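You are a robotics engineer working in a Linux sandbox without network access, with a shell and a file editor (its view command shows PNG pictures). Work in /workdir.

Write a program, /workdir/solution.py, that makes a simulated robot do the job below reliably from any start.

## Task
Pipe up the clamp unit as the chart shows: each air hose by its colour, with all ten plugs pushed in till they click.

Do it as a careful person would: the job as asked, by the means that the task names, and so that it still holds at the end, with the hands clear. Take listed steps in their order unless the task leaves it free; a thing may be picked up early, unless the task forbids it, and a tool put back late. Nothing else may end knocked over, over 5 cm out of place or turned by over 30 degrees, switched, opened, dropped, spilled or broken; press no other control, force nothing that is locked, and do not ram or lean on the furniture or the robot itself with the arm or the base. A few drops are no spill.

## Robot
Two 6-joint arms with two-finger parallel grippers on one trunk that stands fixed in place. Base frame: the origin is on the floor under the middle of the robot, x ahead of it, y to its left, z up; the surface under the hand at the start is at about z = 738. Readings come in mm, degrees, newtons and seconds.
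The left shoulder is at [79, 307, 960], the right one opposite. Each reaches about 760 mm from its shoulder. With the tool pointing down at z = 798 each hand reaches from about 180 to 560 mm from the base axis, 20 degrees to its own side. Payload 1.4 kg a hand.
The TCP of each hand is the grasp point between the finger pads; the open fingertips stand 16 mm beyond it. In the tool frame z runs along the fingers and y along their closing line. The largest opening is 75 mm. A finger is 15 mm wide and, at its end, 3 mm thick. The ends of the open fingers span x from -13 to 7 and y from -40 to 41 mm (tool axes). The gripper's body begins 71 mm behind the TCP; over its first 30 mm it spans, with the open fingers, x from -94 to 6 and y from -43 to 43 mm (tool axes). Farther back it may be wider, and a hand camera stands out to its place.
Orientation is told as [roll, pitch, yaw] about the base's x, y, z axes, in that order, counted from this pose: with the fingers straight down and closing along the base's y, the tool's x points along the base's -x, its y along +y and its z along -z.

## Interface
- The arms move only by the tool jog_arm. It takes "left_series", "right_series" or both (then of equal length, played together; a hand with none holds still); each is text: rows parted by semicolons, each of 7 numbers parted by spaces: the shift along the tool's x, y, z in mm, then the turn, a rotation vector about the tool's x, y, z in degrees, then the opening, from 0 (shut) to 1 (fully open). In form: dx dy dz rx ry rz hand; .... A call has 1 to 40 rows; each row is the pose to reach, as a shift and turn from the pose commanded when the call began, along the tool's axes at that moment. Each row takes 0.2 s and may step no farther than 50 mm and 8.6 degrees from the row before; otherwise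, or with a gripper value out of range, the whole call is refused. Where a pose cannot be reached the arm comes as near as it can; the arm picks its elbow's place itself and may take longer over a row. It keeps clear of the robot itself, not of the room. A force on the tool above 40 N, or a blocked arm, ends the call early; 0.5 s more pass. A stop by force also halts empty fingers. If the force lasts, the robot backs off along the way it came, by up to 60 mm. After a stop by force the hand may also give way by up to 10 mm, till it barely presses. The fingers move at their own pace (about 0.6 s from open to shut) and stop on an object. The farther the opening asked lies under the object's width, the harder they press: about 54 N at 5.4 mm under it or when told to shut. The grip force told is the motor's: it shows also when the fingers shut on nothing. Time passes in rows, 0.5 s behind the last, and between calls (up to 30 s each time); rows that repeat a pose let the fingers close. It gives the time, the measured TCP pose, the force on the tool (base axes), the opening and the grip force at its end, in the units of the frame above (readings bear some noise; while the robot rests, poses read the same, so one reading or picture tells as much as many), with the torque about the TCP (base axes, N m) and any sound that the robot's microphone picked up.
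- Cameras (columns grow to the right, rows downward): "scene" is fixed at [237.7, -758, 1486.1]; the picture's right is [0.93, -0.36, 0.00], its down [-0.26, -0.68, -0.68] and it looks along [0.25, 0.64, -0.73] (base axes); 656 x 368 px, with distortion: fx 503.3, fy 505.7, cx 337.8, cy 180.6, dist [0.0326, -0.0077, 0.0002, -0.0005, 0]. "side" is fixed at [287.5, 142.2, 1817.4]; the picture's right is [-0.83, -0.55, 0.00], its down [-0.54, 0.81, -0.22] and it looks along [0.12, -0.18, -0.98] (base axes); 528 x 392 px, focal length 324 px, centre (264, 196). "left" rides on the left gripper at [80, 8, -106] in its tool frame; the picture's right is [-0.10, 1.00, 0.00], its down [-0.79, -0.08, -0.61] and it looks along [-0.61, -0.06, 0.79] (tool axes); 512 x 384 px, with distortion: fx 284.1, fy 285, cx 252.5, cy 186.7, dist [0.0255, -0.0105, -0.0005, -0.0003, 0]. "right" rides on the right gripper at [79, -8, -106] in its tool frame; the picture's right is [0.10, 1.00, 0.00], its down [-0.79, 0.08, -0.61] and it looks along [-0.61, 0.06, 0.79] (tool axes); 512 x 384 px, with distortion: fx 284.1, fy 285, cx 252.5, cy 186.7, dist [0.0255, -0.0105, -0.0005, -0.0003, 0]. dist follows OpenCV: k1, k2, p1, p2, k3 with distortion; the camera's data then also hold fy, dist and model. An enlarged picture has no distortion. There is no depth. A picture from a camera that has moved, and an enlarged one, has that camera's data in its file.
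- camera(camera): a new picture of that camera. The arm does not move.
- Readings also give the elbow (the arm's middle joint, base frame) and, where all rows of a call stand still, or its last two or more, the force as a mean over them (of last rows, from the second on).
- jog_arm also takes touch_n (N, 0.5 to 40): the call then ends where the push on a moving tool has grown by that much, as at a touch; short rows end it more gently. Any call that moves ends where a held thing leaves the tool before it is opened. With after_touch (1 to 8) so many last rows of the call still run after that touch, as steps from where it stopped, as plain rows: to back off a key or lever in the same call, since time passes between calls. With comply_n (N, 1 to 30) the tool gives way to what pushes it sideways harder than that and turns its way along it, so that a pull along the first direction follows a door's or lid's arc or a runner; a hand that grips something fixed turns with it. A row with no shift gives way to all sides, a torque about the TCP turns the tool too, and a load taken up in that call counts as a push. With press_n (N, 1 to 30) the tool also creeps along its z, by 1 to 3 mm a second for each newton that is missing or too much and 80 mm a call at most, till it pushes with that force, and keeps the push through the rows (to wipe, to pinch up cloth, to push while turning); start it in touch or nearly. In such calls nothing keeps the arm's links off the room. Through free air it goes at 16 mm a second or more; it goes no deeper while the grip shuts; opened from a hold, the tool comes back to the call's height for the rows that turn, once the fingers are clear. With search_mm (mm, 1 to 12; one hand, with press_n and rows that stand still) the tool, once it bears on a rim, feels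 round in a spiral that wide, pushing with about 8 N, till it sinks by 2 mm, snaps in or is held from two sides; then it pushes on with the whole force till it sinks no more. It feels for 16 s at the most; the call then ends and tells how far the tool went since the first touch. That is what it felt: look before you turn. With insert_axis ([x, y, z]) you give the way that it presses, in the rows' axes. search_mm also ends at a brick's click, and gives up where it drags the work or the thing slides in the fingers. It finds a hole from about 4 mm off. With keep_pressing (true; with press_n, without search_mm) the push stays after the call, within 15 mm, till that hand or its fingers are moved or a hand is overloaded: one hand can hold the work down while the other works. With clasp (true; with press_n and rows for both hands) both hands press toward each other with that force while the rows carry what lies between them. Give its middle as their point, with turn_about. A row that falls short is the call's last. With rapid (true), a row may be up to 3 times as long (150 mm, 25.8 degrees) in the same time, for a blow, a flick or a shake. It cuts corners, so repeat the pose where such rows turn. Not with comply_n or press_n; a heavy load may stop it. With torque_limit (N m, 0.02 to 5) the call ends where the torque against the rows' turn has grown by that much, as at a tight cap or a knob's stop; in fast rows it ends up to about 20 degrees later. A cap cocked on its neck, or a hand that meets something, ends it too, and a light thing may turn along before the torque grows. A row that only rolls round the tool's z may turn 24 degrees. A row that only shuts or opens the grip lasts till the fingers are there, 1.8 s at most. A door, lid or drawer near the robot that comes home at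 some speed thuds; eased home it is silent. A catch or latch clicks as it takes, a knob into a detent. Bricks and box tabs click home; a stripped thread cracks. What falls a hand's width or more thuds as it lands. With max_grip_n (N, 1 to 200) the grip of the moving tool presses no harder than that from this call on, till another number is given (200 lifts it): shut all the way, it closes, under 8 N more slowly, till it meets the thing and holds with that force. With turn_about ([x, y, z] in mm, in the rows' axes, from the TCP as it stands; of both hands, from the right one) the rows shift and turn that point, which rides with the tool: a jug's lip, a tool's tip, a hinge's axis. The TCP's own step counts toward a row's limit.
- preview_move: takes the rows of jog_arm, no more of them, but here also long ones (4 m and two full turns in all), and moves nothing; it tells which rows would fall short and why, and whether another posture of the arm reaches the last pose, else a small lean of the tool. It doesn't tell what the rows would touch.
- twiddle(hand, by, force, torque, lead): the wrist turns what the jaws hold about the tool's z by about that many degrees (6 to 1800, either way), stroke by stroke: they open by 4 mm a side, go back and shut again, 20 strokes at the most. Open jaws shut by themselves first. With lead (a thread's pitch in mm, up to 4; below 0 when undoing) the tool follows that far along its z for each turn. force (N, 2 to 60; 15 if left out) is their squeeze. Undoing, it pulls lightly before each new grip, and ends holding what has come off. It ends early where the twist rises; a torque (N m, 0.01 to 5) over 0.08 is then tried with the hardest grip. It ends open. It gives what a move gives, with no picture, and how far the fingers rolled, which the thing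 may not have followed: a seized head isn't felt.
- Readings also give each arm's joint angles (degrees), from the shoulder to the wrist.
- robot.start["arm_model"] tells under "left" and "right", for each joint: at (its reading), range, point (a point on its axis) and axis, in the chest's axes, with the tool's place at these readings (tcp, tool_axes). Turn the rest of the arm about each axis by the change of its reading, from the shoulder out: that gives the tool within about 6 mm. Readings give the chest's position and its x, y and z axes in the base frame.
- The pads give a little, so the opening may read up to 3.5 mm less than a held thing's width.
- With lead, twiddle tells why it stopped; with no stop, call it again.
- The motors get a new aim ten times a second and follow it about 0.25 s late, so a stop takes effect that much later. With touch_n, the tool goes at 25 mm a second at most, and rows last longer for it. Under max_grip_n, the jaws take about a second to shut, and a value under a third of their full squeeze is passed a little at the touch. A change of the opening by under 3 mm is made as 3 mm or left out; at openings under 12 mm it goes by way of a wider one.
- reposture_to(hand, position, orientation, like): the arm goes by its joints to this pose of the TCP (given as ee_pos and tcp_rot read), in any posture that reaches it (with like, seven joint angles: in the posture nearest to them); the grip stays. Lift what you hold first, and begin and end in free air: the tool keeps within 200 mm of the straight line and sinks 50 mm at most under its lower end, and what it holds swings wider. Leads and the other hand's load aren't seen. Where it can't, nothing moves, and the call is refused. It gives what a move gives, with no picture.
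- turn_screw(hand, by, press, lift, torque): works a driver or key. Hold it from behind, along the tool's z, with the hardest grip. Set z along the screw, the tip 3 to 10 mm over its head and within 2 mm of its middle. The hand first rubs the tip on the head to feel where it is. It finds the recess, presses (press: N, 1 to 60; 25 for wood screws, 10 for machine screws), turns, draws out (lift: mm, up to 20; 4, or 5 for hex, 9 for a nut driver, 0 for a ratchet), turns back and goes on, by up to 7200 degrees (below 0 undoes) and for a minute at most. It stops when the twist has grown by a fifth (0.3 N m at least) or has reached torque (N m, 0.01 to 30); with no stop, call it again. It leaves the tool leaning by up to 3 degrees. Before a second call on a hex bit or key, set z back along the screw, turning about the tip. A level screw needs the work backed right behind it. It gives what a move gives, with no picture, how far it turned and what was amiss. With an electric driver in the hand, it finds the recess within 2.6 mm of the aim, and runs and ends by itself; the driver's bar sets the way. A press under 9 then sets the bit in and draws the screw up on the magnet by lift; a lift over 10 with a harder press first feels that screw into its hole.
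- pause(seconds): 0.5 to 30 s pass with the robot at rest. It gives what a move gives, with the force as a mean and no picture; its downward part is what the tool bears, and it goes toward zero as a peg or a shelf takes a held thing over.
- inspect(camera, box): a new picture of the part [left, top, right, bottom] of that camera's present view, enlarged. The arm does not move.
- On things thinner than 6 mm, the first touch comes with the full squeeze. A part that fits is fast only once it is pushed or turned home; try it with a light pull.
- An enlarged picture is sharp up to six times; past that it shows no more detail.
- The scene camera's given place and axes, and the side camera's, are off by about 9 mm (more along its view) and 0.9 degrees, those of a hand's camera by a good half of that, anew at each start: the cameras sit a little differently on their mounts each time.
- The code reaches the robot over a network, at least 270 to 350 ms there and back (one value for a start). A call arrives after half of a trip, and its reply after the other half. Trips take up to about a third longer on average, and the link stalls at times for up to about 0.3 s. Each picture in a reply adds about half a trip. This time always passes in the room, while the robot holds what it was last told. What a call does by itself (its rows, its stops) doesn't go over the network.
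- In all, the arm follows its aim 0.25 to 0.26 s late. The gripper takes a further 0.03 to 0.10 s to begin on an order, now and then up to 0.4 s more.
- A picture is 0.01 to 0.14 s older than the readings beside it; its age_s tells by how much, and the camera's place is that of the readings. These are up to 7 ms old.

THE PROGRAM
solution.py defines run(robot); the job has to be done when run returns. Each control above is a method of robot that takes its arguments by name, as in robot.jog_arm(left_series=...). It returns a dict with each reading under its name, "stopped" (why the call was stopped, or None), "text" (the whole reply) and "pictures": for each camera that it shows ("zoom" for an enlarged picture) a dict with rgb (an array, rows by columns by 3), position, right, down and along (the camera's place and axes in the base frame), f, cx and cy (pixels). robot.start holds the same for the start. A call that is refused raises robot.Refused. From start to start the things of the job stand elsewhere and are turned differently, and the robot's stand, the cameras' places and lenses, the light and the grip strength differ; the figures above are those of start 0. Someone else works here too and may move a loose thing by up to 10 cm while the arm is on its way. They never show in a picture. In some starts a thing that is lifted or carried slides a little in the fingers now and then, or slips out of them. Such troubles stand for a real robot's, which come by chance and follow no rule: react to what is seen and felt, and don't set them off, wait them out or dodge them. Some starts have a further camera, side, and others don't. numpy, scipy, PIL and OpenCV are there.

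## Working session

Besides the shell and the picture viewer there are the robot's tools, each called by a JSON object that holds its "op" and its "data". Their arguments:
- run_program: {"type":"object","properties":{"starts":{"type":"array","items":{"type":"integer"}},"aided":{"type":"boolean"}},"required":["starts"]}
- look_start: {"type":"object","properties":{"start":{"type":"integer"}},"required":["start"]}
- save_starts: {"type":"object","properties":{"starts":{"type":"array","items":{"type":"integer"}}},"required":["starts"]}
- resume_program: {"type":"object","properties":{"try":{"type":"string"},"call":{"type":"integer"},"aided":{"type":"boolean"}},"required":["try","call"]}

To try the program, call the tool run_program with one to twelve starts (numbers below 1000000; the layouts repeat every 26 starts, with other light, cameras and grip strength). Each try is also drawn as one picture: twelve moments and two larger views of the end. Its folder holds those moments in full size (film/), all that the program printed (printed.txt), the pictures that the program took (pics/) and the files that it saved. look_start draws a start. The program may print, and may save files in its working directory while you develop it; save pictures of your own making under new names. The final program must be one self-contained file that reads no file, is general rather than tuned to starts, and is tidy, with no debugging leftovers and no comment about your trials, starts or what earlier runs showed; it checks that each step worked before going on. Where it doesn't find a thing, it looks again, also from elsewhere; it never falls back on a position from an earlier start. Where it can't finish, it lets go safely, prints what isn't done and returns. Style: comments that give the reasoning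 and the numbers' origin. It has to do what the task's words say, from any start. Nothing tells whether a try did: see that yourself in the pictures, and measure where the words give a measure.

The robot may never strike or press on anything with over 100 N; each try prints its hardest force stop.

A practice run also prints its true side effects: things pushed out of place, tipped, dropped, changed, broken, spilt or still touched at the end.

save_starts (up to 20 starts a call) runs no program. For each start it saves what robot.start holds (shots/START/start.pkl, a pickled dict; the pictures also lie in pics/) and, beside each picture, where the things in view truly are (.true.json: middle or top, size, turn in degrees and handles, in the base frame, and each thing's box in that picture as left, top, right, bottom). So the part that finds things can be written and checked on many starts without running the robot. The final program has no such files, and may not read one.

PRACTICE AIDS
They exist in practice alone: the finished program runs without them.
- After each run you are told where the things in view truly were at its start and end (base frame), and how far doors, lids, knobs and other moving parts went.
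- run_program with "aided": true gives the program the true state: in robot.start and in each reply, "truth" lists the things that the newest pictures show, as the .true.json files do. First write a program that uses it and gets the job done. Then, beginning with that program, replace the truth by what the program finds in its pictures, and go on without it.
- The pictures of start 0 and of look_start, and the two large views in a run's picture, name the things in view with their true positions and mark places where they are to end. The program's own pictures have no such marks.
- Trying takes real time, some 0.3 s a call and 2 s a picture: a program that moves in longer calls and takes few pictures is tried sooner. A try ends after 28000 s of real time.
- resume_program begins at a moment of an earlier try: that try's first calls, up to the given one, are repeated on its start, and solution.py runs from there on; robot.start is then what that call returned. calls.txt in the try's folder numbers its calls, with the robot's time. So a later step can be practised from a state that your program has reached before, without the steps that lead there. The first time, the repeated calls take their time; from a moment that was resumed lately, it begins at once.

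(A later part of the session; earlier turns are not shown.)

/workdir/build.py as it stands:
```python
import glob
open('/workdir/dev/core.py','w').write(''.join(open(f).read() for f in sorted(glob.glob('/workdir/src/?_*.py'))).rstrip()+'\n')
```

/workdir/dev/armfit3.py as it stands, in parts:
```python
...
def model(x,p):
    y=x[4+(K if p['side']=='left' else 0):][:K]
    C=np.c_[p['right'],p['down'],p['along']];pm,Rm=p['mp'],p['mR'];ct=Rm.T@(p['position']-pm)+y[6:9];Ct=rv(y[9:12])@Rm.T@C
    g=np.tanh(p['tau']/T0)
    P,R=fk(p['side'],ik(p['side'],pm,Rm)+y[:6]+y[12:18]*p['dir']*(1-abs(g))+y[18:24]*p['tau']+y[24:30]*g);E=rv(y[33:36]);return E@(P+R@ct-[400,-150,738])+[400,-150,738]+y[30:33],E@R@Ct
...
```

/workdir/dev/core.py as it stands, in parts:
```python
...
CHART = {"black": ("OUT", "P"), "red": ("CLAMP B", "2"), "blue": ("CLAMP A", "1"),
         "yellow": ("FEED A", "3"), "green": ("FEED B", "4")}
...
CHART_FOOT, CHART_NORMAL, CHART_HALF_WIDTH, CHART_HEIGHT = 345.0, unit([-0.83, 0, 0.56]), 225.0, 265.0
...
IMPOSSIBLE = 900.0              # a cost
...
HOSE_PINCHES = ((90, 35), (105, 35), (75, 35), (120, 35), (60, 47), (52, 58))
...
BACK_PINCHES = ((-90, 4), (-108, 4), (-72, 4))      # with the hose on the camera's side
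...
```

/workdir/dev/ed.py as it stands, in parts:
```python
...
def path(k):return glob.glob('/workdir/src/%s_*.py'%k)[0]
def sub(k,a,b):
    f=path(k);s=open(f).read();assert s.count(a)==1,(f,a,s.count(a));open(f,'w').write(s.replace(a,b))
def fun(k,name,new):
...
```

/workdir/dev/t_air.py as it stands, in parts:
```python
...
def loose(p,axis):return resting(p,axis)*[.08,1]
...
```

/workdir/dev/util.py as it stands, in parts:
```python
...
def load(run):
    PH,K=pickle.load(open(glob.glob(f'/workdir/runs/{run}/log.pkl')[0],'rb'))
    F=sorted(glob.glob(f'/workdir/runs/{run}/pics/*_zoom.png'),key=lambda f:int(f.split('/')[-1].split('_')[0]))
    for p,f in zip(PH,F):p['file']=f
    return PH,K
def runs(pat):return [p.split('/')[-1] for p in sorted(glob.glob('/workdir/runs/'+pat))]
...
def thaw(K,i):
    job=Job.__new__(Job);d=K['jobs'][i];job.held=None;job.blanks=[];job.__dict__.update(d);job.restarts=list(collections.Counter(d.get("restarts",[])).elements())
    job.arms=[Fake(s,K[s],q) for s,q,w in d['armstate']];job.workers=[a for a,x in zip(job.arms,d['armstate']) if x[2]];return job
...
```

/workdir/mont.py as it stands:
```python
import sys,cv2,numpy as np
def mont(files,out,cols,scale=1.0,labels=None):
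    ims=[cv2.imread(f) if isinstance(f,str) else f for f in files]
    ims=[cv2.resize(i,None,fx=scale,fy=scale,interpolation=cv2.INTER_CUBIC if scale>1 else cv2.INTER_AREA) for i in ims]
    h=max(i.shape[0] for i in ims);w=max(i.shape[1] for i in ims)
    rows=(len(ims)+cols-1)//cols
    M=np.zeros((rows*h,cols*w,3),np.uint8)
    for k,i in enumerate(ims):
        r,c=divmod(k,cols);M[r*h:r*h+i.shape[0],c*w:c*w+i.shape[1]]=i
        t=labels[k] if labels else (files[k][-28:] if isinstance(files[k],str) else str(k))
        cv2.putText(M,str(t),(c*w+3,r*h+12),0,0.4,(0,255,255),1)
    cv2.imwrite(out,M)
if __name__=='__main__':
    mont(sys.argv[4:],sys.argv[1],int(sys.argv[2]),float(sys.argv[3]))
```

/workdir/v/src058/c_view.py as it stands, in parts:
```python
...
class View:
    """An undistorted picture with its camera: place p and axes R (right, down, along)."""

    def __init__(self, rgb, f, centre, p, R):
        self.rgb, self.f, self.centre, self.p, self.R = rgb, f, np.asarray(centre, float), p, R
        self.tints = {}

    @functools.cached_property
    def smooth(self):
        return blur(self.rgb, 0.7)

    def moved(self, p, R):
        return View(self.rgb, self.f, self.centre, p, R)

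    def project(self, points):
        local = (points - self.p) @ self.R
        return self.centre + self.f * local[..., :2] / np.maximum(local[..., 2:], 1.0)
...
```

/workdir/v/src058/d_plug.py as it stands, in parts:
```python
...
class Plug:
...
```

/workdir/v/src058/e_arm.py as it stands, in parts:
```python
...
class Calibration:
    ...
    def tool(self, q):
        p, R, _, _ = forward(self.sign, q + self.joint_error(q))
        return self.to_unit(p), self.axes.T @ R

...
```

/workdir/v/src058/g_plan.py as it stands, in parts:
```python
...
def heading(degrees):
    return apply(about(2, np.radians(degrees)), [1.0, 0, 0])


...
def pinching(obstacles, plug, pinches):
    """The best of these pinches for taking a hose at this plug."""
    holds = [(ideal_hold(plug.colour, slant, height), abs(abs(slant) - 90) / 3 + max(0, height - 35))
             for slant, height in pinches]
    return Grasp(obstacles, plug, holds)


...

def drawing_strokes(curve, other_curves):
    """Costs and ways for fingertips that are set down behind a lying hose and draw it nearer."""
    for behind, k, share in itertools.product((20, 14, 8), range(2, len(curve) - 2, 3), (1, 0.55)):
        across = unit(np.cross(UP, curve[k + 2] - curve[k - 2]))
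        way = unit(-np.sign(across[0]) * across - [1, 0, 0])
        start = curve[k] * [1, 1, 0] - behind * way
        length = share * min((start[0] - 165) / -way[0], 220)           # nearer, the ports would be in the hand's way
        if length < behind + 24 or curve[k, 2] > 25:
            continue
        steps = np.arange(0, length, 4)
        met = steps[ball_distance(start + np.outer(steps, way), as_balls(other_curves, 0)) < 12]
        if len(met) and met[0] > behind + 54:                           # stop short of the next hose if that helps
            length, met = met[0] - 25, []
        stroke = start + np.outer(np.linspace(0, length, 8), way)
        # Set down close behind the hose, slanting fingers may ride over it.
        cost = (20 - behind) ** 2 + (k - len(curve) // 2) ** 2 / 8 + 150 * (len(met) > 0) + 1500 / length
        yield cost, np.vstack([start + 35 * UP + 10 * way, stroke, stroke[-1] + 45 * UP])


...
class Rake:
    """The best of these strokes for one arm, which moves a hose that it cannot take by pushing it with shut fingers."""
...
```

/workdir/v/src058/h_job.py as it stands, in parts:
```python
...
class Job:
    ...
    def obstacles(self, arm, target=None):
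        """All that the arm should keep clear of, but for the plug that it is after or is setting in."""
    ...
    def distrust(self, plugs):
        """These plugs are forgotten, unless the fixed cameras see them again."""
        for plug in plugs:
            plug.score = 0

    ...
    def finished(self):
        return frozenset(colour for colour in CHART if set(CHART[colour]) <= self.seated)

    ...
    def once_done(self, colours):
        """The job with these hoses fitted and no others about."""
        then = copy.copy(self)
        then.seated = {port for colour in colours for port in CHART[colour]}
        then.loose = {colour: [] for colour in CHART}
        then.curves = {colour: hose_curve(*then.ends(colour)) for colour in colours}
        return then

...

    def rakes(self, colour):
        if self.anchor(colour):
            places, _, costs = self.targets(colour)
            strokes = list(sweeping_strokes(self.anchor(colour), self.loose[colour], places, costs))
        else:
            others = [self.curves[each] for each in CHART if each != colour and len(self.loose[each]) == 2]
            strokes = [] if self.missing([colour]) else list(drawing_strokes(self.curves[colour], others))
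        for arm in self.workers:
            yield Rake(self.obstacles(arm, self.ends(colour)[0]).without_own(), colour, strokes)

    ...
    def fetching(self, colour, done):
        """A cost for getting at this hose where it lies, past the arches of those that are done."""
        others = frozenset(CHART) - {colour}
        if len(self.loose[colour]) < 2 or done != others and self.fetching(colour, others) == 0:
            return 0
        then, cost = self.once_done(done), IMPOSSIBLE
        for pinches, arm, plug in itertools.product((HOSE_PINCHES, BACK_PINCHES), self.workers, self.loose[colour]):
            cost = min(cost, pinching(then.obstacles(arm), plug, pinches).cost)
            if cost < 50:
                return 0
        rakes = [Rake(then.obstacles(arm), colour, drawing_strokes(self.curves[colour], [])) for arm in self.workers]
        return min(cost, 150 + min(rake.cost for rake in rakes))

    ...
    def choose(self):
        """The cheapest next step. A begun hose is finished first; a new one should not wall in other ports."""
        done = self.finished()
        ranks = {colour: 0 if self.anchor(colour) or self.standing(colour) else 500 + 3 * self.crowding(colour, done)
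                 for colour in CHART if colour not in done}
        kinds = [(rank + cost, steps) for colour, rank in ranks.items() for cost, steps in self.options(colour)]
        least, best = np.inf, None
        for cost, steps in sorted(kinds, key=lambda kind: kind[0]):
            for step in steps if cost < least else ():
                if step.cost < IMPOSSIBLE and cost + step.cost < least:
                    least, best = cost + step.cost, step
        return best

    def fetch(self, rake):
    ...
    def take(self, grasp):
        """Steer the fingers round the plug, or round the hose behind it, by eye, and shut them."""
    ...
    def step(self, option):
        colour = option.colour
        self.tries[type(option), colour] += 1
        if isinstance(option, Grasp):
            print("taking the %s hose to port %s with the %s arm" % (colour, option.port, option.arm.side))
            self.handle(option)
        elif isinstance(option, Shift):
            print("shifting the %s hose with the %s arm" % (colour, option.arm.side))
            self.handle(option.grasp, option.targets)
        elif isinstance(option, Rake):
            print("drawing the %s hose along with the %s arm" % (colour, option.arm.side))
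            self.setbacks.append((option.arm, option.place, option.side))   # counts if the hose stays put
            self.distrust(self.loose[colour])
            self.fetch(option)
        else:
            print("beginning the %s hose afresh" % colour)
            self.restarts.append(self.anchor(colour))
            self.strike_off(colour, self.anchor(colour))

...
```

View /workdir/v/a.png

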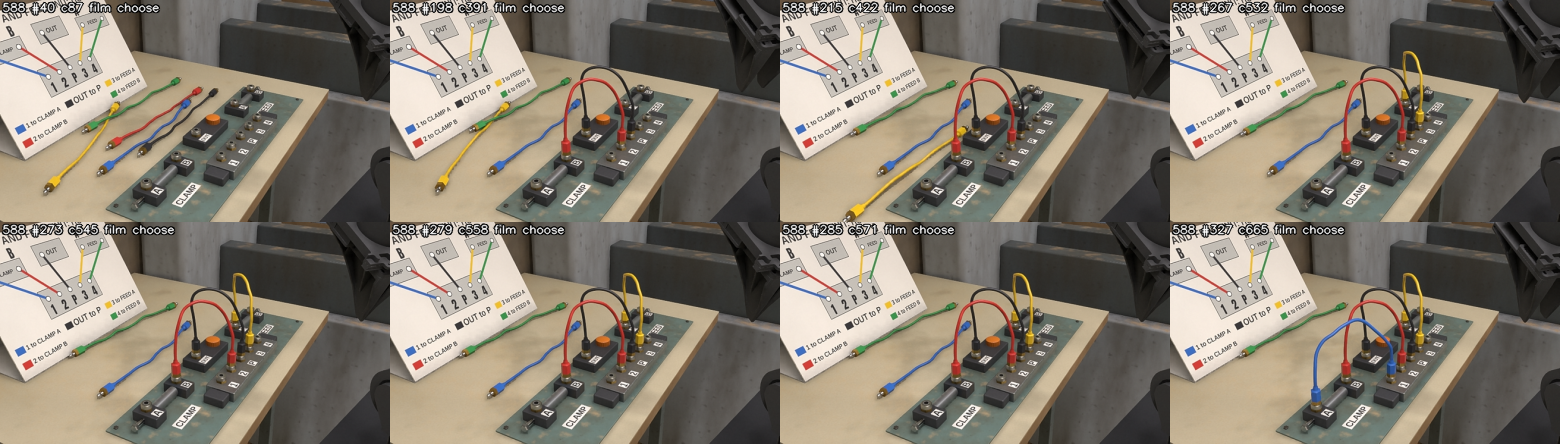

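```bash
cd /workdir/dev; cat ed.py; cat > e.py <<'E'
from ed import *
sub('g','''def drawing_strokes(curve, other_curves):
    """Costs and ways for fingertips that are set down behind a lying hose and draw it nearer."""''',
'''def drawing_strokes(curve, other_curves=(), jostling=0):
    """Costs and ways for fingertips that are set down behind a lying hose and draw it nearer.

    jostling is the cost of sweeping other hoses along."""''')
sub('g','150 * (len(met) > 0)','jostling * (len(met) > 0)')
sub('h','def rakes(self, colour):','def rakes(self, colour, jostling=150):')
sub('h','list(drawing_strokes(self.curves[colour], others))','list(drawing_strokes(self.curves[colour], others, jostling))')
sub('h','drawing_strokes(self.curves[colour], [])','drawing_strokes(self.curves[colour])')
sub('h','''        least, best = np.inf, None
        for cost, steps in sorted(kinds''','''        # A hose that lies too far off to be taken is drawn nearer as soon as there is room for that:
        # the end of another one, as it is set down, could push it out of reach for good.
        kinds += [(min(ranks.values()) - 150 + 100 * self.tries[Rake, colour], self.rakes(colour, IMPOSSIBLE))
                  for colour in ranks if min(ranks.values()) > 0 and self.fetching(colour, done) > 150]
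        least, best = np.inf, None
        for cost, steps in sorted(kinds''')
sub('h','''            self.distrust(self.loose[colour])
            self.fetch(option)''','''            self.distrust(self.loose[colour])
            self.fetching.cache_clear()
            self.fetch(option)''')
E
python3 e.py; cd ..; python3 build.py; cd dev; cat > t_d.py <<'E'
from util import *
for a in sys.argv[1:]:
    run,I=a.split(':');PH,K=load(run)
    for i in map(int,I.split(',')):
        j=thaw(K,i);t=time.time();o=j.choose();d=j.finished()
        print(run,int(run.split('start')[1])%26,i,[round(j.fetching(c,d)) for c in CHART],type(o).__name__,o and (o.colour,o.arm.side,round(o.cost)),isinstance(o,Rake) and (o.place.round(),o.arm.model.tool(o.q[-2])[0].round()),'%.0fs'%(time.time()-t),flush=True)
E
export OMP_NUM_THREADS=1; python3 t_d.py 058_start576:0,3,8,11,13 & python3 t_d.py 058_start588:0,3,6,7 058_start628:0,11; wait
```

```text
import re,glob
def path(k):return glob.glob('/workdir/src/%s_*.py'%k)[0]
def sub(k,a,b):
    f=path(k);s=open(f).read();assert s.count(a)==1,(f,a,s.count(a));open(f,'w').write(s.replace(a,b))
def fun(k,name,new):
    f=path(k);L=open(f).read().split('\n')
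    I=[i for i,l in enumerate(L) if re.match(r' *(def|class) %s\b'%name,l)];assert len(I)==1,(name,I)
    i=I[0];ind=len(L[i])-len(L[i].lstrip());j=i+1
    while j<len(L) and (not L[j].strip() or len(L[j])-len(L[j].lstrip())>ind):j+=1
    k=j
    while not L[k-1].strip():k-=1
    L[i:(k if new.strip() else j)]=new.strip('\n').rstrip().split('\n') if new.strip() else []
    open(f,'w').write('\n'.join(L))
058_start588 16 0 [0, 0, 0, 0, 160] Rake ('green', 'left', 16) (array([316., -49.,   0.]), array([ 226., -109.,   14.])) 79s
058_start588 16 3 [0, 0, 0, 0, 0] Shift ('red', 'left', 24) False 25s
058_start588 16 6 [0, 0, 0, 0, 272] Shift ('yellow', 'left', 45) False 26s
058_start576 4 0 [0, 67, 0, 165, 202] Rake ('green', 'right', 78) (array([ 327., -113.,    0.]), array([ 231., -112.,   15.])) 135s
058_start588 16 7 [0, 0, 0, 0, 358] Rake ('green', 'left', 204) (array([340.,  60.,   0.]), array([214.,  67.,  17.])) 19s
058_start576 4 3 [0, 67, 0, 203, 202] Rake ('green', 'right', 78) (array([ 327., -114.,    0.]), array([ 231., -112.,   15.])) 69s
058_start576 4 8 [0, 0, 0, 71, 202] Rake ('green', 'right', 53) (array([ 327., -115.,    0.]), array([ 162., -110.,   17.])) 24s
058_start576 4 11 [0, 0, 0, 307, 202] Rake ('green', 'right', 55) (array([ 327., -115.,    0.]), array([ 162., -110.,   17.])) 13s
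058_start576 4 13 [0, 0, 0, 0, 202] Rake ('green', 'right', 57) (array([ 327., -115.,    0.]), array([ 214., -113.,   16.])) 7s
058_start628 4 0 [0, 68, 0, 164, 202] Rake ('yellow', 'left', 40) (array([308., 172.,   0.]), array([219., 181.,  16.])) 131s
058_start628 4 11 [0, 0, 0, 105, 202] Rake ('green', 'right', 60) (array([ 327., -115.,    0.]), array([ 231., -115.,   15.])) 11s
```

```bash
cd /workdir/dev; cat > e.py <<'E'
from ed import *
sub('h','''            self.fetching.cache_clear()
            self.fetch(option)''','''            self.fetch(option)''')
sub('h','''    @functools.cache
    def fetching(''','''    def pinch_cost(self, plugs):
        """The least cost of taking a hose at one of these plugs; none at all where that is easy."""
        cost = IMPOSSIBLE
        for pinches, arm, plug in itertools.product((HOSE_PINCHES, BACK_PINCHES), self.workers, plugs):
            cost = min(cost, pinching(self.obstacles(arm), plug, pinches).cost)
            if cost < 50:
                return 0
        return cost

    def at_risk(self, colour):
        """Whether a lying hose would be beyond the fingers, should the sliding end of another push it 15 mm off."""
        pushed = [Plug(colour, plug.p + 15 * heading(0), plug.R) for plug in self.loose[colour]]
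        return len(pushed) == 2 and self.once_done(self.finished()).pinch_cost(pushed) > 150

    @functools.cache
    def fetching(''')
sub('h','''        then, cost = self.once_done(done), IMPOSSIBLE
        for pinches, arm, plug in itertools.product((HOSE_PINCHES, BACK_PINCHES), self.workers, self.loose[colour]):
            cost = min(cost, pinching(then.obstacles(arm), plug, pinches).cost)
            if cost < 50:
                return 0
        rakes = [Rake(then.obstacles(arm), colour, drawing_strokes(self.curves[colour])) for arm in self.workers]
        return min(cost, 150 + min(rake.cost for rake in rakes))''','''        then = self.once_done(done)
        cost = then.pinch_cost(self.loose[colour])
        rakes = (Rake(then.obstacles(arm), colour, drawing_strokes(self.curves[colour])) for arm in self.workers)
        return cost and min(cost, 150 + min(rake.cost for rake in rakes))''')
sub('h','''        # A hose that lies too far off to be taken is drawn nearer as soon as there is room for that:
        # the end of another one, as it is set down, could push it out of reach for good.
        kinds += [(min(ranks.values()) - 150 + 100 * self.tries[Rake, colour], self.rakes(colour, IMPOSSIBLE))
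                  for colour in ranks if min(ranks.values()) > 0 and self.fetching(colour, done) > 150]
''','''        first = min(ranks.values())                 # before a new hose is begun, those at risk are drawn nearer
        kinds += [(first - 150 + 120 * self.tries[Rake, colour], self.rakes(colour, IMPOSSIBLE))
                  for colour in ranks if first > 0 and self.at_risk(colour)]
''')
E
python3 e.py; cd ..; python3 build.py; cd dev; cat > t_e.py <<'E'
from util import *
seen={}
for run in (runs('04[4-9]_*')+runs('05[018]_*'))[::-1]:
    k=run.split('start')[1]
    if k.isdigit() and os.path.exists('/workdir/runs/%s/log.pkl'%run):seen.setdefault(int(k)%26,run)
for L in sorted(seen)[int(sys.argv[1])::2]:
    run=seen[L];PH,K=load(run);out=[];last=-1
    for i,d in enumerate(K['jobs'][:-1]):
        if len(d['seated'])%2 or len(d['seated'])<=last:continue
        last=len(d['seated']);j=thaw(K,i)
        for c in CHART:
            if j.at_risk(c):
                r=min(j.rakes(c,IMPOSSIBLE),key=lambda r:r.cost)
                out.append('%d:%s(x%.0f) %s'%(last,c[:3],j.curves[c][:,0].mean(),'%.0f %.0f>%.0f'%(r.cost,r.place[0],r.arm.model.tool(r.q[-2])[0][0]) if r.cost<900 else '-'))
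    print(L,run,'x%.0f'%K['left'].origin[0],' | '.join(out),flush=True)
E
export OMP_NUM_THREADS=1; timeout 550 python3 t_e.py 0 & timeout 550 python3 t_e.py 1; wait
```

```text
2 058_start574 x476 
1 050_start547 x378 
3 045_start601 x318 
4 058_start628 x440 0:yel(x270) 40 308>219 | 0:gre(x304) 77 328>245 | 2:yel(x281) 78 306>225 | 2:gre(x304) 75 327>245 | 4:yel(x284) 69 310>223 | 4:gre(x304) 62 328>161 | 6:yel(x286) 120 276>209 | 6:gre(x305) 62 327>161 | 8:gre(x316) 219 335>235
5 058_start109 x457 0:yel(x259) 65 279>197 | 0:gre(x293) - | 2:yel(x258) 94 279>208 | 2:gre(x293) - | 4:yel(x259) 62 278>208 | 4:gre(x293) 67 318>162 | 6:yel(x264) 61 279>161 | 6:gre(x293) 68 318>162 | 8:gre(x312) 107 336>162
7 046_start527 x404 
9 045_start607 x341 
11 051_start505 x470 2:red(x205) 27 225>158
13 050_start611 x351 
6 058_start6 x448 0:yel(x284) 64 308>161 | 0:gre(x278) - | 2:yel(x284) 70 308>221 | 2:gre(x278) - | 4:yel(x284) 79 308>222 | 4:gre(x278) 46 312>163 | 6:yel(x284) - | 6:gre(x278) 40 312>163 | 8:gre(x236) 52 288>163
15 050_start613 x301 
8 058_start8 x197 
10 048_start530 x296 
12 045_start610 x352 
14 050_start612 x266 
16 058_start588 x439 0:gre(x304) 16 316>226 | 4:gre(x308) - | 6:gre(x324) 203 340>214 | 8:gre(x330) -
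17 058_start563 x491 0:yel(x226) 62 252>196 | 0:gre(x300) 50 325>230 | 2:yel(x236) 66 237>158 | 2:gre(x300) 50 325>230 | 4:gre(x300) - | 6:gre(x300) 60 319>228 | 8:gre(x300) 60 319>227
19 051_start617 x225 
18 051_start616 x399 
21 051_start619 x458 0:yel(x272) - | 0:gre(x285) 32 306>221 | 2:gre(x285) 55 309>223 | 4:gre(x290) 122 314>225 | 6:gre(x290) 123 316>162 | 8:gre(x299) 112 317>162
20 051_start618 x449 0:gre(x302) 19 319>163 | 2:gre(x302) 15 319>163 | 4:gre(x301) 11 320>162 | 6:gre(x302) 12 324>162 | 8:gre(x302) 13 323>162
24 046_start518 x315 
22 051_start620 x358 
25 048_start571 x384 
```

```bash
cd /workdir/dev; cat > e.py <<'E'
from ed import *
fun('h','pinch_cost','''
    def getting_at(self, colour, plugs, curve):
        """The least cost of taking a hose that lies so, or of drawing it nearer; none if it is easy to take."""
        cost = IMPOSSIBLE
        for pinches, arm, plug in itertools.product((HOSE_PINCHES, BACK_PINCHES), self.workers, plugs):
            cost = min(cost, pinching(self.obstacles(arm), plug, pinches).cost)
            if cost < 50:
                return 0
        rakes = [Rake(self.obstacles(arm), colour, drawing_strokes(curve)) for arm in self.workers]
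        return min(cost, 150 + min(rake.cost for rake in rakes))
''')
fun('h','at_risk','''
    def at_risk(self, colour):
        """Whether a lying hose would be all but out of reach, should the sliding end of another push it 25 mm off."""
        push, then = 25 * heading(0), self.once_done(self.finished())
        plugs = [Plug(colour, plug.p + push, plug.R) for plug in self.loose[colour]]
        return len(plugs) == 2 and then.getting_at(colour, plugs, self.curves[colour] + push) > 270
''')
sub('h','''        then = self.once_done(done)
        cost = then.pinch_cost(self.loose[colour])
        rakes = (Rake(then.obstacles(arm), colour, drawing_strokes(self.curves[colour])) for arm in self.workers)
        return cost and min(cost, 150 + min(rake.cost for rake in rakes))''','''        return self.once_done(done).getting_at(colour, self.loose[colour], self.curves[colour])''')
E
python3 e.py; cd ..; python3 build.py; cd dev; cat > t_e.py <<'E'
from util import *
seen=[]
for run in (runs('04[4-9]_*')+runs('05[018]_*'))[::-1]:
    k=run.split('start')[1]
    if k.isdigit() and os.path.exists('/workdir/runs/%s/log.pkl'%run) and int(k)%26 in(4,5,6,16,17,20,21,11) and sum(l==int(k)%26 for l,_ in seen)<2:seen.append((int(k)%26,run))
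for L,run in sorted(seen)[int(sys.argv[1])::2]:
    PH,K=load(run);out=[];last=-1
    for i,d in enumerate(K['jobs'][:-1]):
        if len(d['seated'])%2 or len(d['seated'])<=last:continue
        last=len(d['seated']);j=thaw(K,i)
        for c in CHART:
            if len(j.loose[c])<2:continue
            push=25*heading(0);g=j.once_done(j.finished()).getting_at(c,[Plug(c,p.p+push,p.R) for p in j.loose[c]],j.curves[c]+push)
            if g>180:
                r=min(j.rakes(c,IMPOSSIBLE),key=lambda r:r.cost)
                out.append('%d:%s(x%.0f,%.0f) %s'%(last,c[:3],j.curves[c][:,0].mean(),g,'%.0f'%(r.cost) if r.cost<900 else '-'))
    print(L,run,' | '.join(out),flush=True)
E
export OMP_NUM_THREADS=1; timeout 550 python3 t_e.py 0 & timeout 550 python3 t_e.py 1; wait
```

```text
4 058_start628 0:gre(x304,900) 77 | 2:yel(x281,205) 78 | 2:gre(x304,900) 75 | 4:yel(x284,216) 69 | 4:gre(x304,900) 62 | 6:yel(x286,214) 120 | 6:gre(x305,900) 62 | 8:gre(x316,900) 219
4 058_start576 0:yel(x266,202) 78 | 0:gre(x304,900) 78 | 2:yel(x266,202) 80 | 2:gre(x304,900) 78 | 4:gre(x304,900) 53 | 6:yel(x273,257) 157 | 6:gre(x305,900) 55 | 8:gre(x327,900) -
5 045_start603 
5 058_start109 0:gre(x293,239) - | 2:yel(x258,212) 94 | 2:gre(x293,239) - | 4:yel(x259,212) 62 | 4:gre(x293,239) 67 | 6:yel(x264,192) 61 | 6:gre(x293,239) 68 | 8:gre(x312,900) 107
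6 058_start578 0:yel(x281,202) 68 | 2:yel(x281,267) 68 | 2:gre(x274,197) - | 4:yel(x281,267) 76 | 4:gre(x274,197) 53 | 6:yel(x283,268) - | 6:gre(x274,197) 52 | 8:gre(x275,328) 75
11 050_start505 
16 050_start614 0:gre(x308,201) 19 | 2:gre(x312,237) 19 | 4:gre(x312,237) 18 | 6:gre(x312,237) 11
6 058_start6 0:yel(x284,346) 64 | 2:yel(x284,425) 70 | 4:yel(x284,425) 79 | 6:yel(x284,419) - | 8:gre(x236,202) 52
11 051_start505 4:red(x203,215) 160
17 051_start615 2:gre(x304,201) 39 | 4:yel(x227,206) 69 | 4:gre(x304,201) 34 | 6:yel(x227,337) 176 | 6:gre(x304,201) 39 | 8:gre(x337,900) 105
16 058_start588 4:gre(x308,871) - | 6:gre(x324,900) 203 | 8:gre(x330,900) -
20 051_start618 6:gre(x302,186) 12 | 8:gre(x302,186) 13
17 058_start563 0:yel(x226,206) 62 | 0:gre(x300,346) 50 | 2:yel(x236,246) 66 | 2:gre(x300,346) 50 | 4:red(x208,182) 60 | 4:gre(x300,354) - | 6:gre(x300,354) 60 | 8:gre(x300,354) 60
21 051_start619 2:gre(x285,188) 55 | 4:gre(x290,321) 122 | 6:gre(x290,325) 123 | 8:gre(x299,311) 112
```

```bash
cd /workdir/dev; cat > e.py <<'E'
from ed import *
fun('h','at_risk','''
    def at_risk(self, colour):
        """Whether a hose near the chart could not be taken, should the sliding end of another push it 25 mm off."""
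        if len(self.loose[colour]) < 2 or self.curves[colour][:, 0].mean() < CHART_FOOT - 65:
            return False
        push, then = 25 * heading(0), self.once_done(self.finished())
        plugs = [Plug(colour, plug.p + push, plug.R) for plug in self.loose[colour]]
        return then.getting_at(colour, plugs, self.curves[colour] + push) > 150
''')
E
python3 e.py; cd ..; python3 build.py; diff <(cat v/src058/?_*.py) <(cat src/?_*.py); awk 'length>120' dev/core.py; cd dev; export OMP_NUM_THREADS=1; timeout 500 python3 t_d.py 058_start576:3,13 051_start618:0 & timeout 500 python3 t_d.py 058_start588:0 058_start563:0 051_start620:0; wait; cat ../solution.py
```

```text
1497,1498c1497,1500
< def drawing_strokes(curve, other_curves):
<     """Costs and ways for fingertips that are set down behind a lying hose and draw it nearer."""
---
> def drawing_strokes(curve, other_curves=(), jostling=0):
>     """Costs and ways for fingertips that are set down behind a lying hose and draw it nearer.
> 
>     jostling is the cost of sweeping other hoses along."""
1512c1514
<         cost = (20 - behind) ** 2 + (k - len(curve) // 2) ** 2 / 8 + 150 * (len(met) > 0) + 1500 / length
---
>         cost = (20 - behind) ** 2 + (k - len(curve) // 2) ** 2 / 8 + jostling * (len(met) > 0) + 1500 / length
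2040c2042
<     def rakes(self, colour):
---
>     def rakes(self, colour, jostling=150):
2046c2048
<             strokes = [] if self.missing([colour]) else list(drawing_strokes(self.curves[colour], others))
---
>             strokes = [] if self.missing([colour]) else list(drawing_strokes(self.curves[colour], others, jostling))
2093a2096,2113
>     def getting_at(self, colour, plugs, curve):
>         """The least cost of taking a hose that lies so, or of drawing it nearer; none if it is easy to take."""
>         cost = IMPOSSIBLE
>         for pinches, arm, plug in itertools.product((HOSE_PINCHES, BACK_PINCHES), self.workers, plugs):
>             cost = min(cost, pinching(self.obstacles(arm), plug, pinches).cost)
>             if cost < 50:
>                 return 0
>         rakes = [Rake(self.obstacles(arm), colour, drawing_strokes(curve)) for arm in self.workers]
>         return min(cost, 150 + min(rake.cost for rake in rakes))
> 
>     def at_risk(self, colour):
>         """Whether a hose near the chart could not be taken, should the sliding end of another push it 25 mm off."""
>         if len(self.loose[colour]) < 2 or self.curves[colour][:, 0].mean() < CHART_FOOT - 65:
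>             return False
>         push, then = 25 * heading(0), self.once_done(self.finished())
>         plugs = [Plug(colour, plug.p + push, plug.R) for plug in self.loose[colour]]
>         return then.getting_at(colour, plugs, self.curves[colour] + push) > 150
> 
2100,2106c2120
<         then, cost = self.once_done(done), IMPOSSIBLE
<         for pinches, arm, plug in itertools.product((HOSE_PINCHES, BACK_PINCHES), self.workers, self.loose[colour]):
<             cost = min(cost, pinching(then.obstacles(arm), plug, pinches).cost)
<             if cost < 50:
<                 return 0
<         rakes = [Rake(then.obstacles(arm), colour, drawing_strokes(self.curves[colour], [])) for arm in self.workers]
<         return min(cost, 150 + min(rake.cost for rake in rakes))
---
>         return self.once_done(done).getting_at(colour, self.loose[colour], self.curves[colour])
2118a2133,2135
>         first = min(ranks.values())                 # before a new hose is begun, those at risk are drawn nearer
>         kinds += [(first - 150 + 120 * self.tries[Rake, colour], self.rakes(colour, IMPOSSIBLE))
>                   for colour in ranks if first > 0 and self.at_risk(colour)]
058_start576 4 3 [0, 67, 0, 203, 202] Rake ('green', 'right', 78) (array([ 327., -114.,    0.]), array([ 231., -112.,   15.])) 66s
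058_start576 4 13 [0, 0, 0, 0, 202] Rake ('green', 'right', 57) (array([ 327., -115.,    0.]), array([ 214., -113.,   16.])) 9s
058_start588 16 0 [0, 0, 0, 0, 160] Rake ('green', 'left', 16) (array([316., -49.,   0.]), array([ 226., -109.,   14.])) 78s
051_start618 20 0 [0, 0, 59, 0, 161] Rake ('green', 'right', 19) (array([ 319., -145.,    0.]), array([ 163., -166.,   17.])) 96s
058_start563 17 0 [0, 67, 0, 183, 191] Rake ('green', 'right', 50) (array([325., -83.,   0.]), array([230., -85.,  15.])) 136s
051_start620 22 0 [0, 0, 0, 0, 0] Grasp ('yellow', 'right', 50) False 68s
import sys;sys.path.insert(0,'/workdir/dev')
import harness,core
def run(robot):harness.guard(robot,lambda r,k:core.run(r),5400)
```

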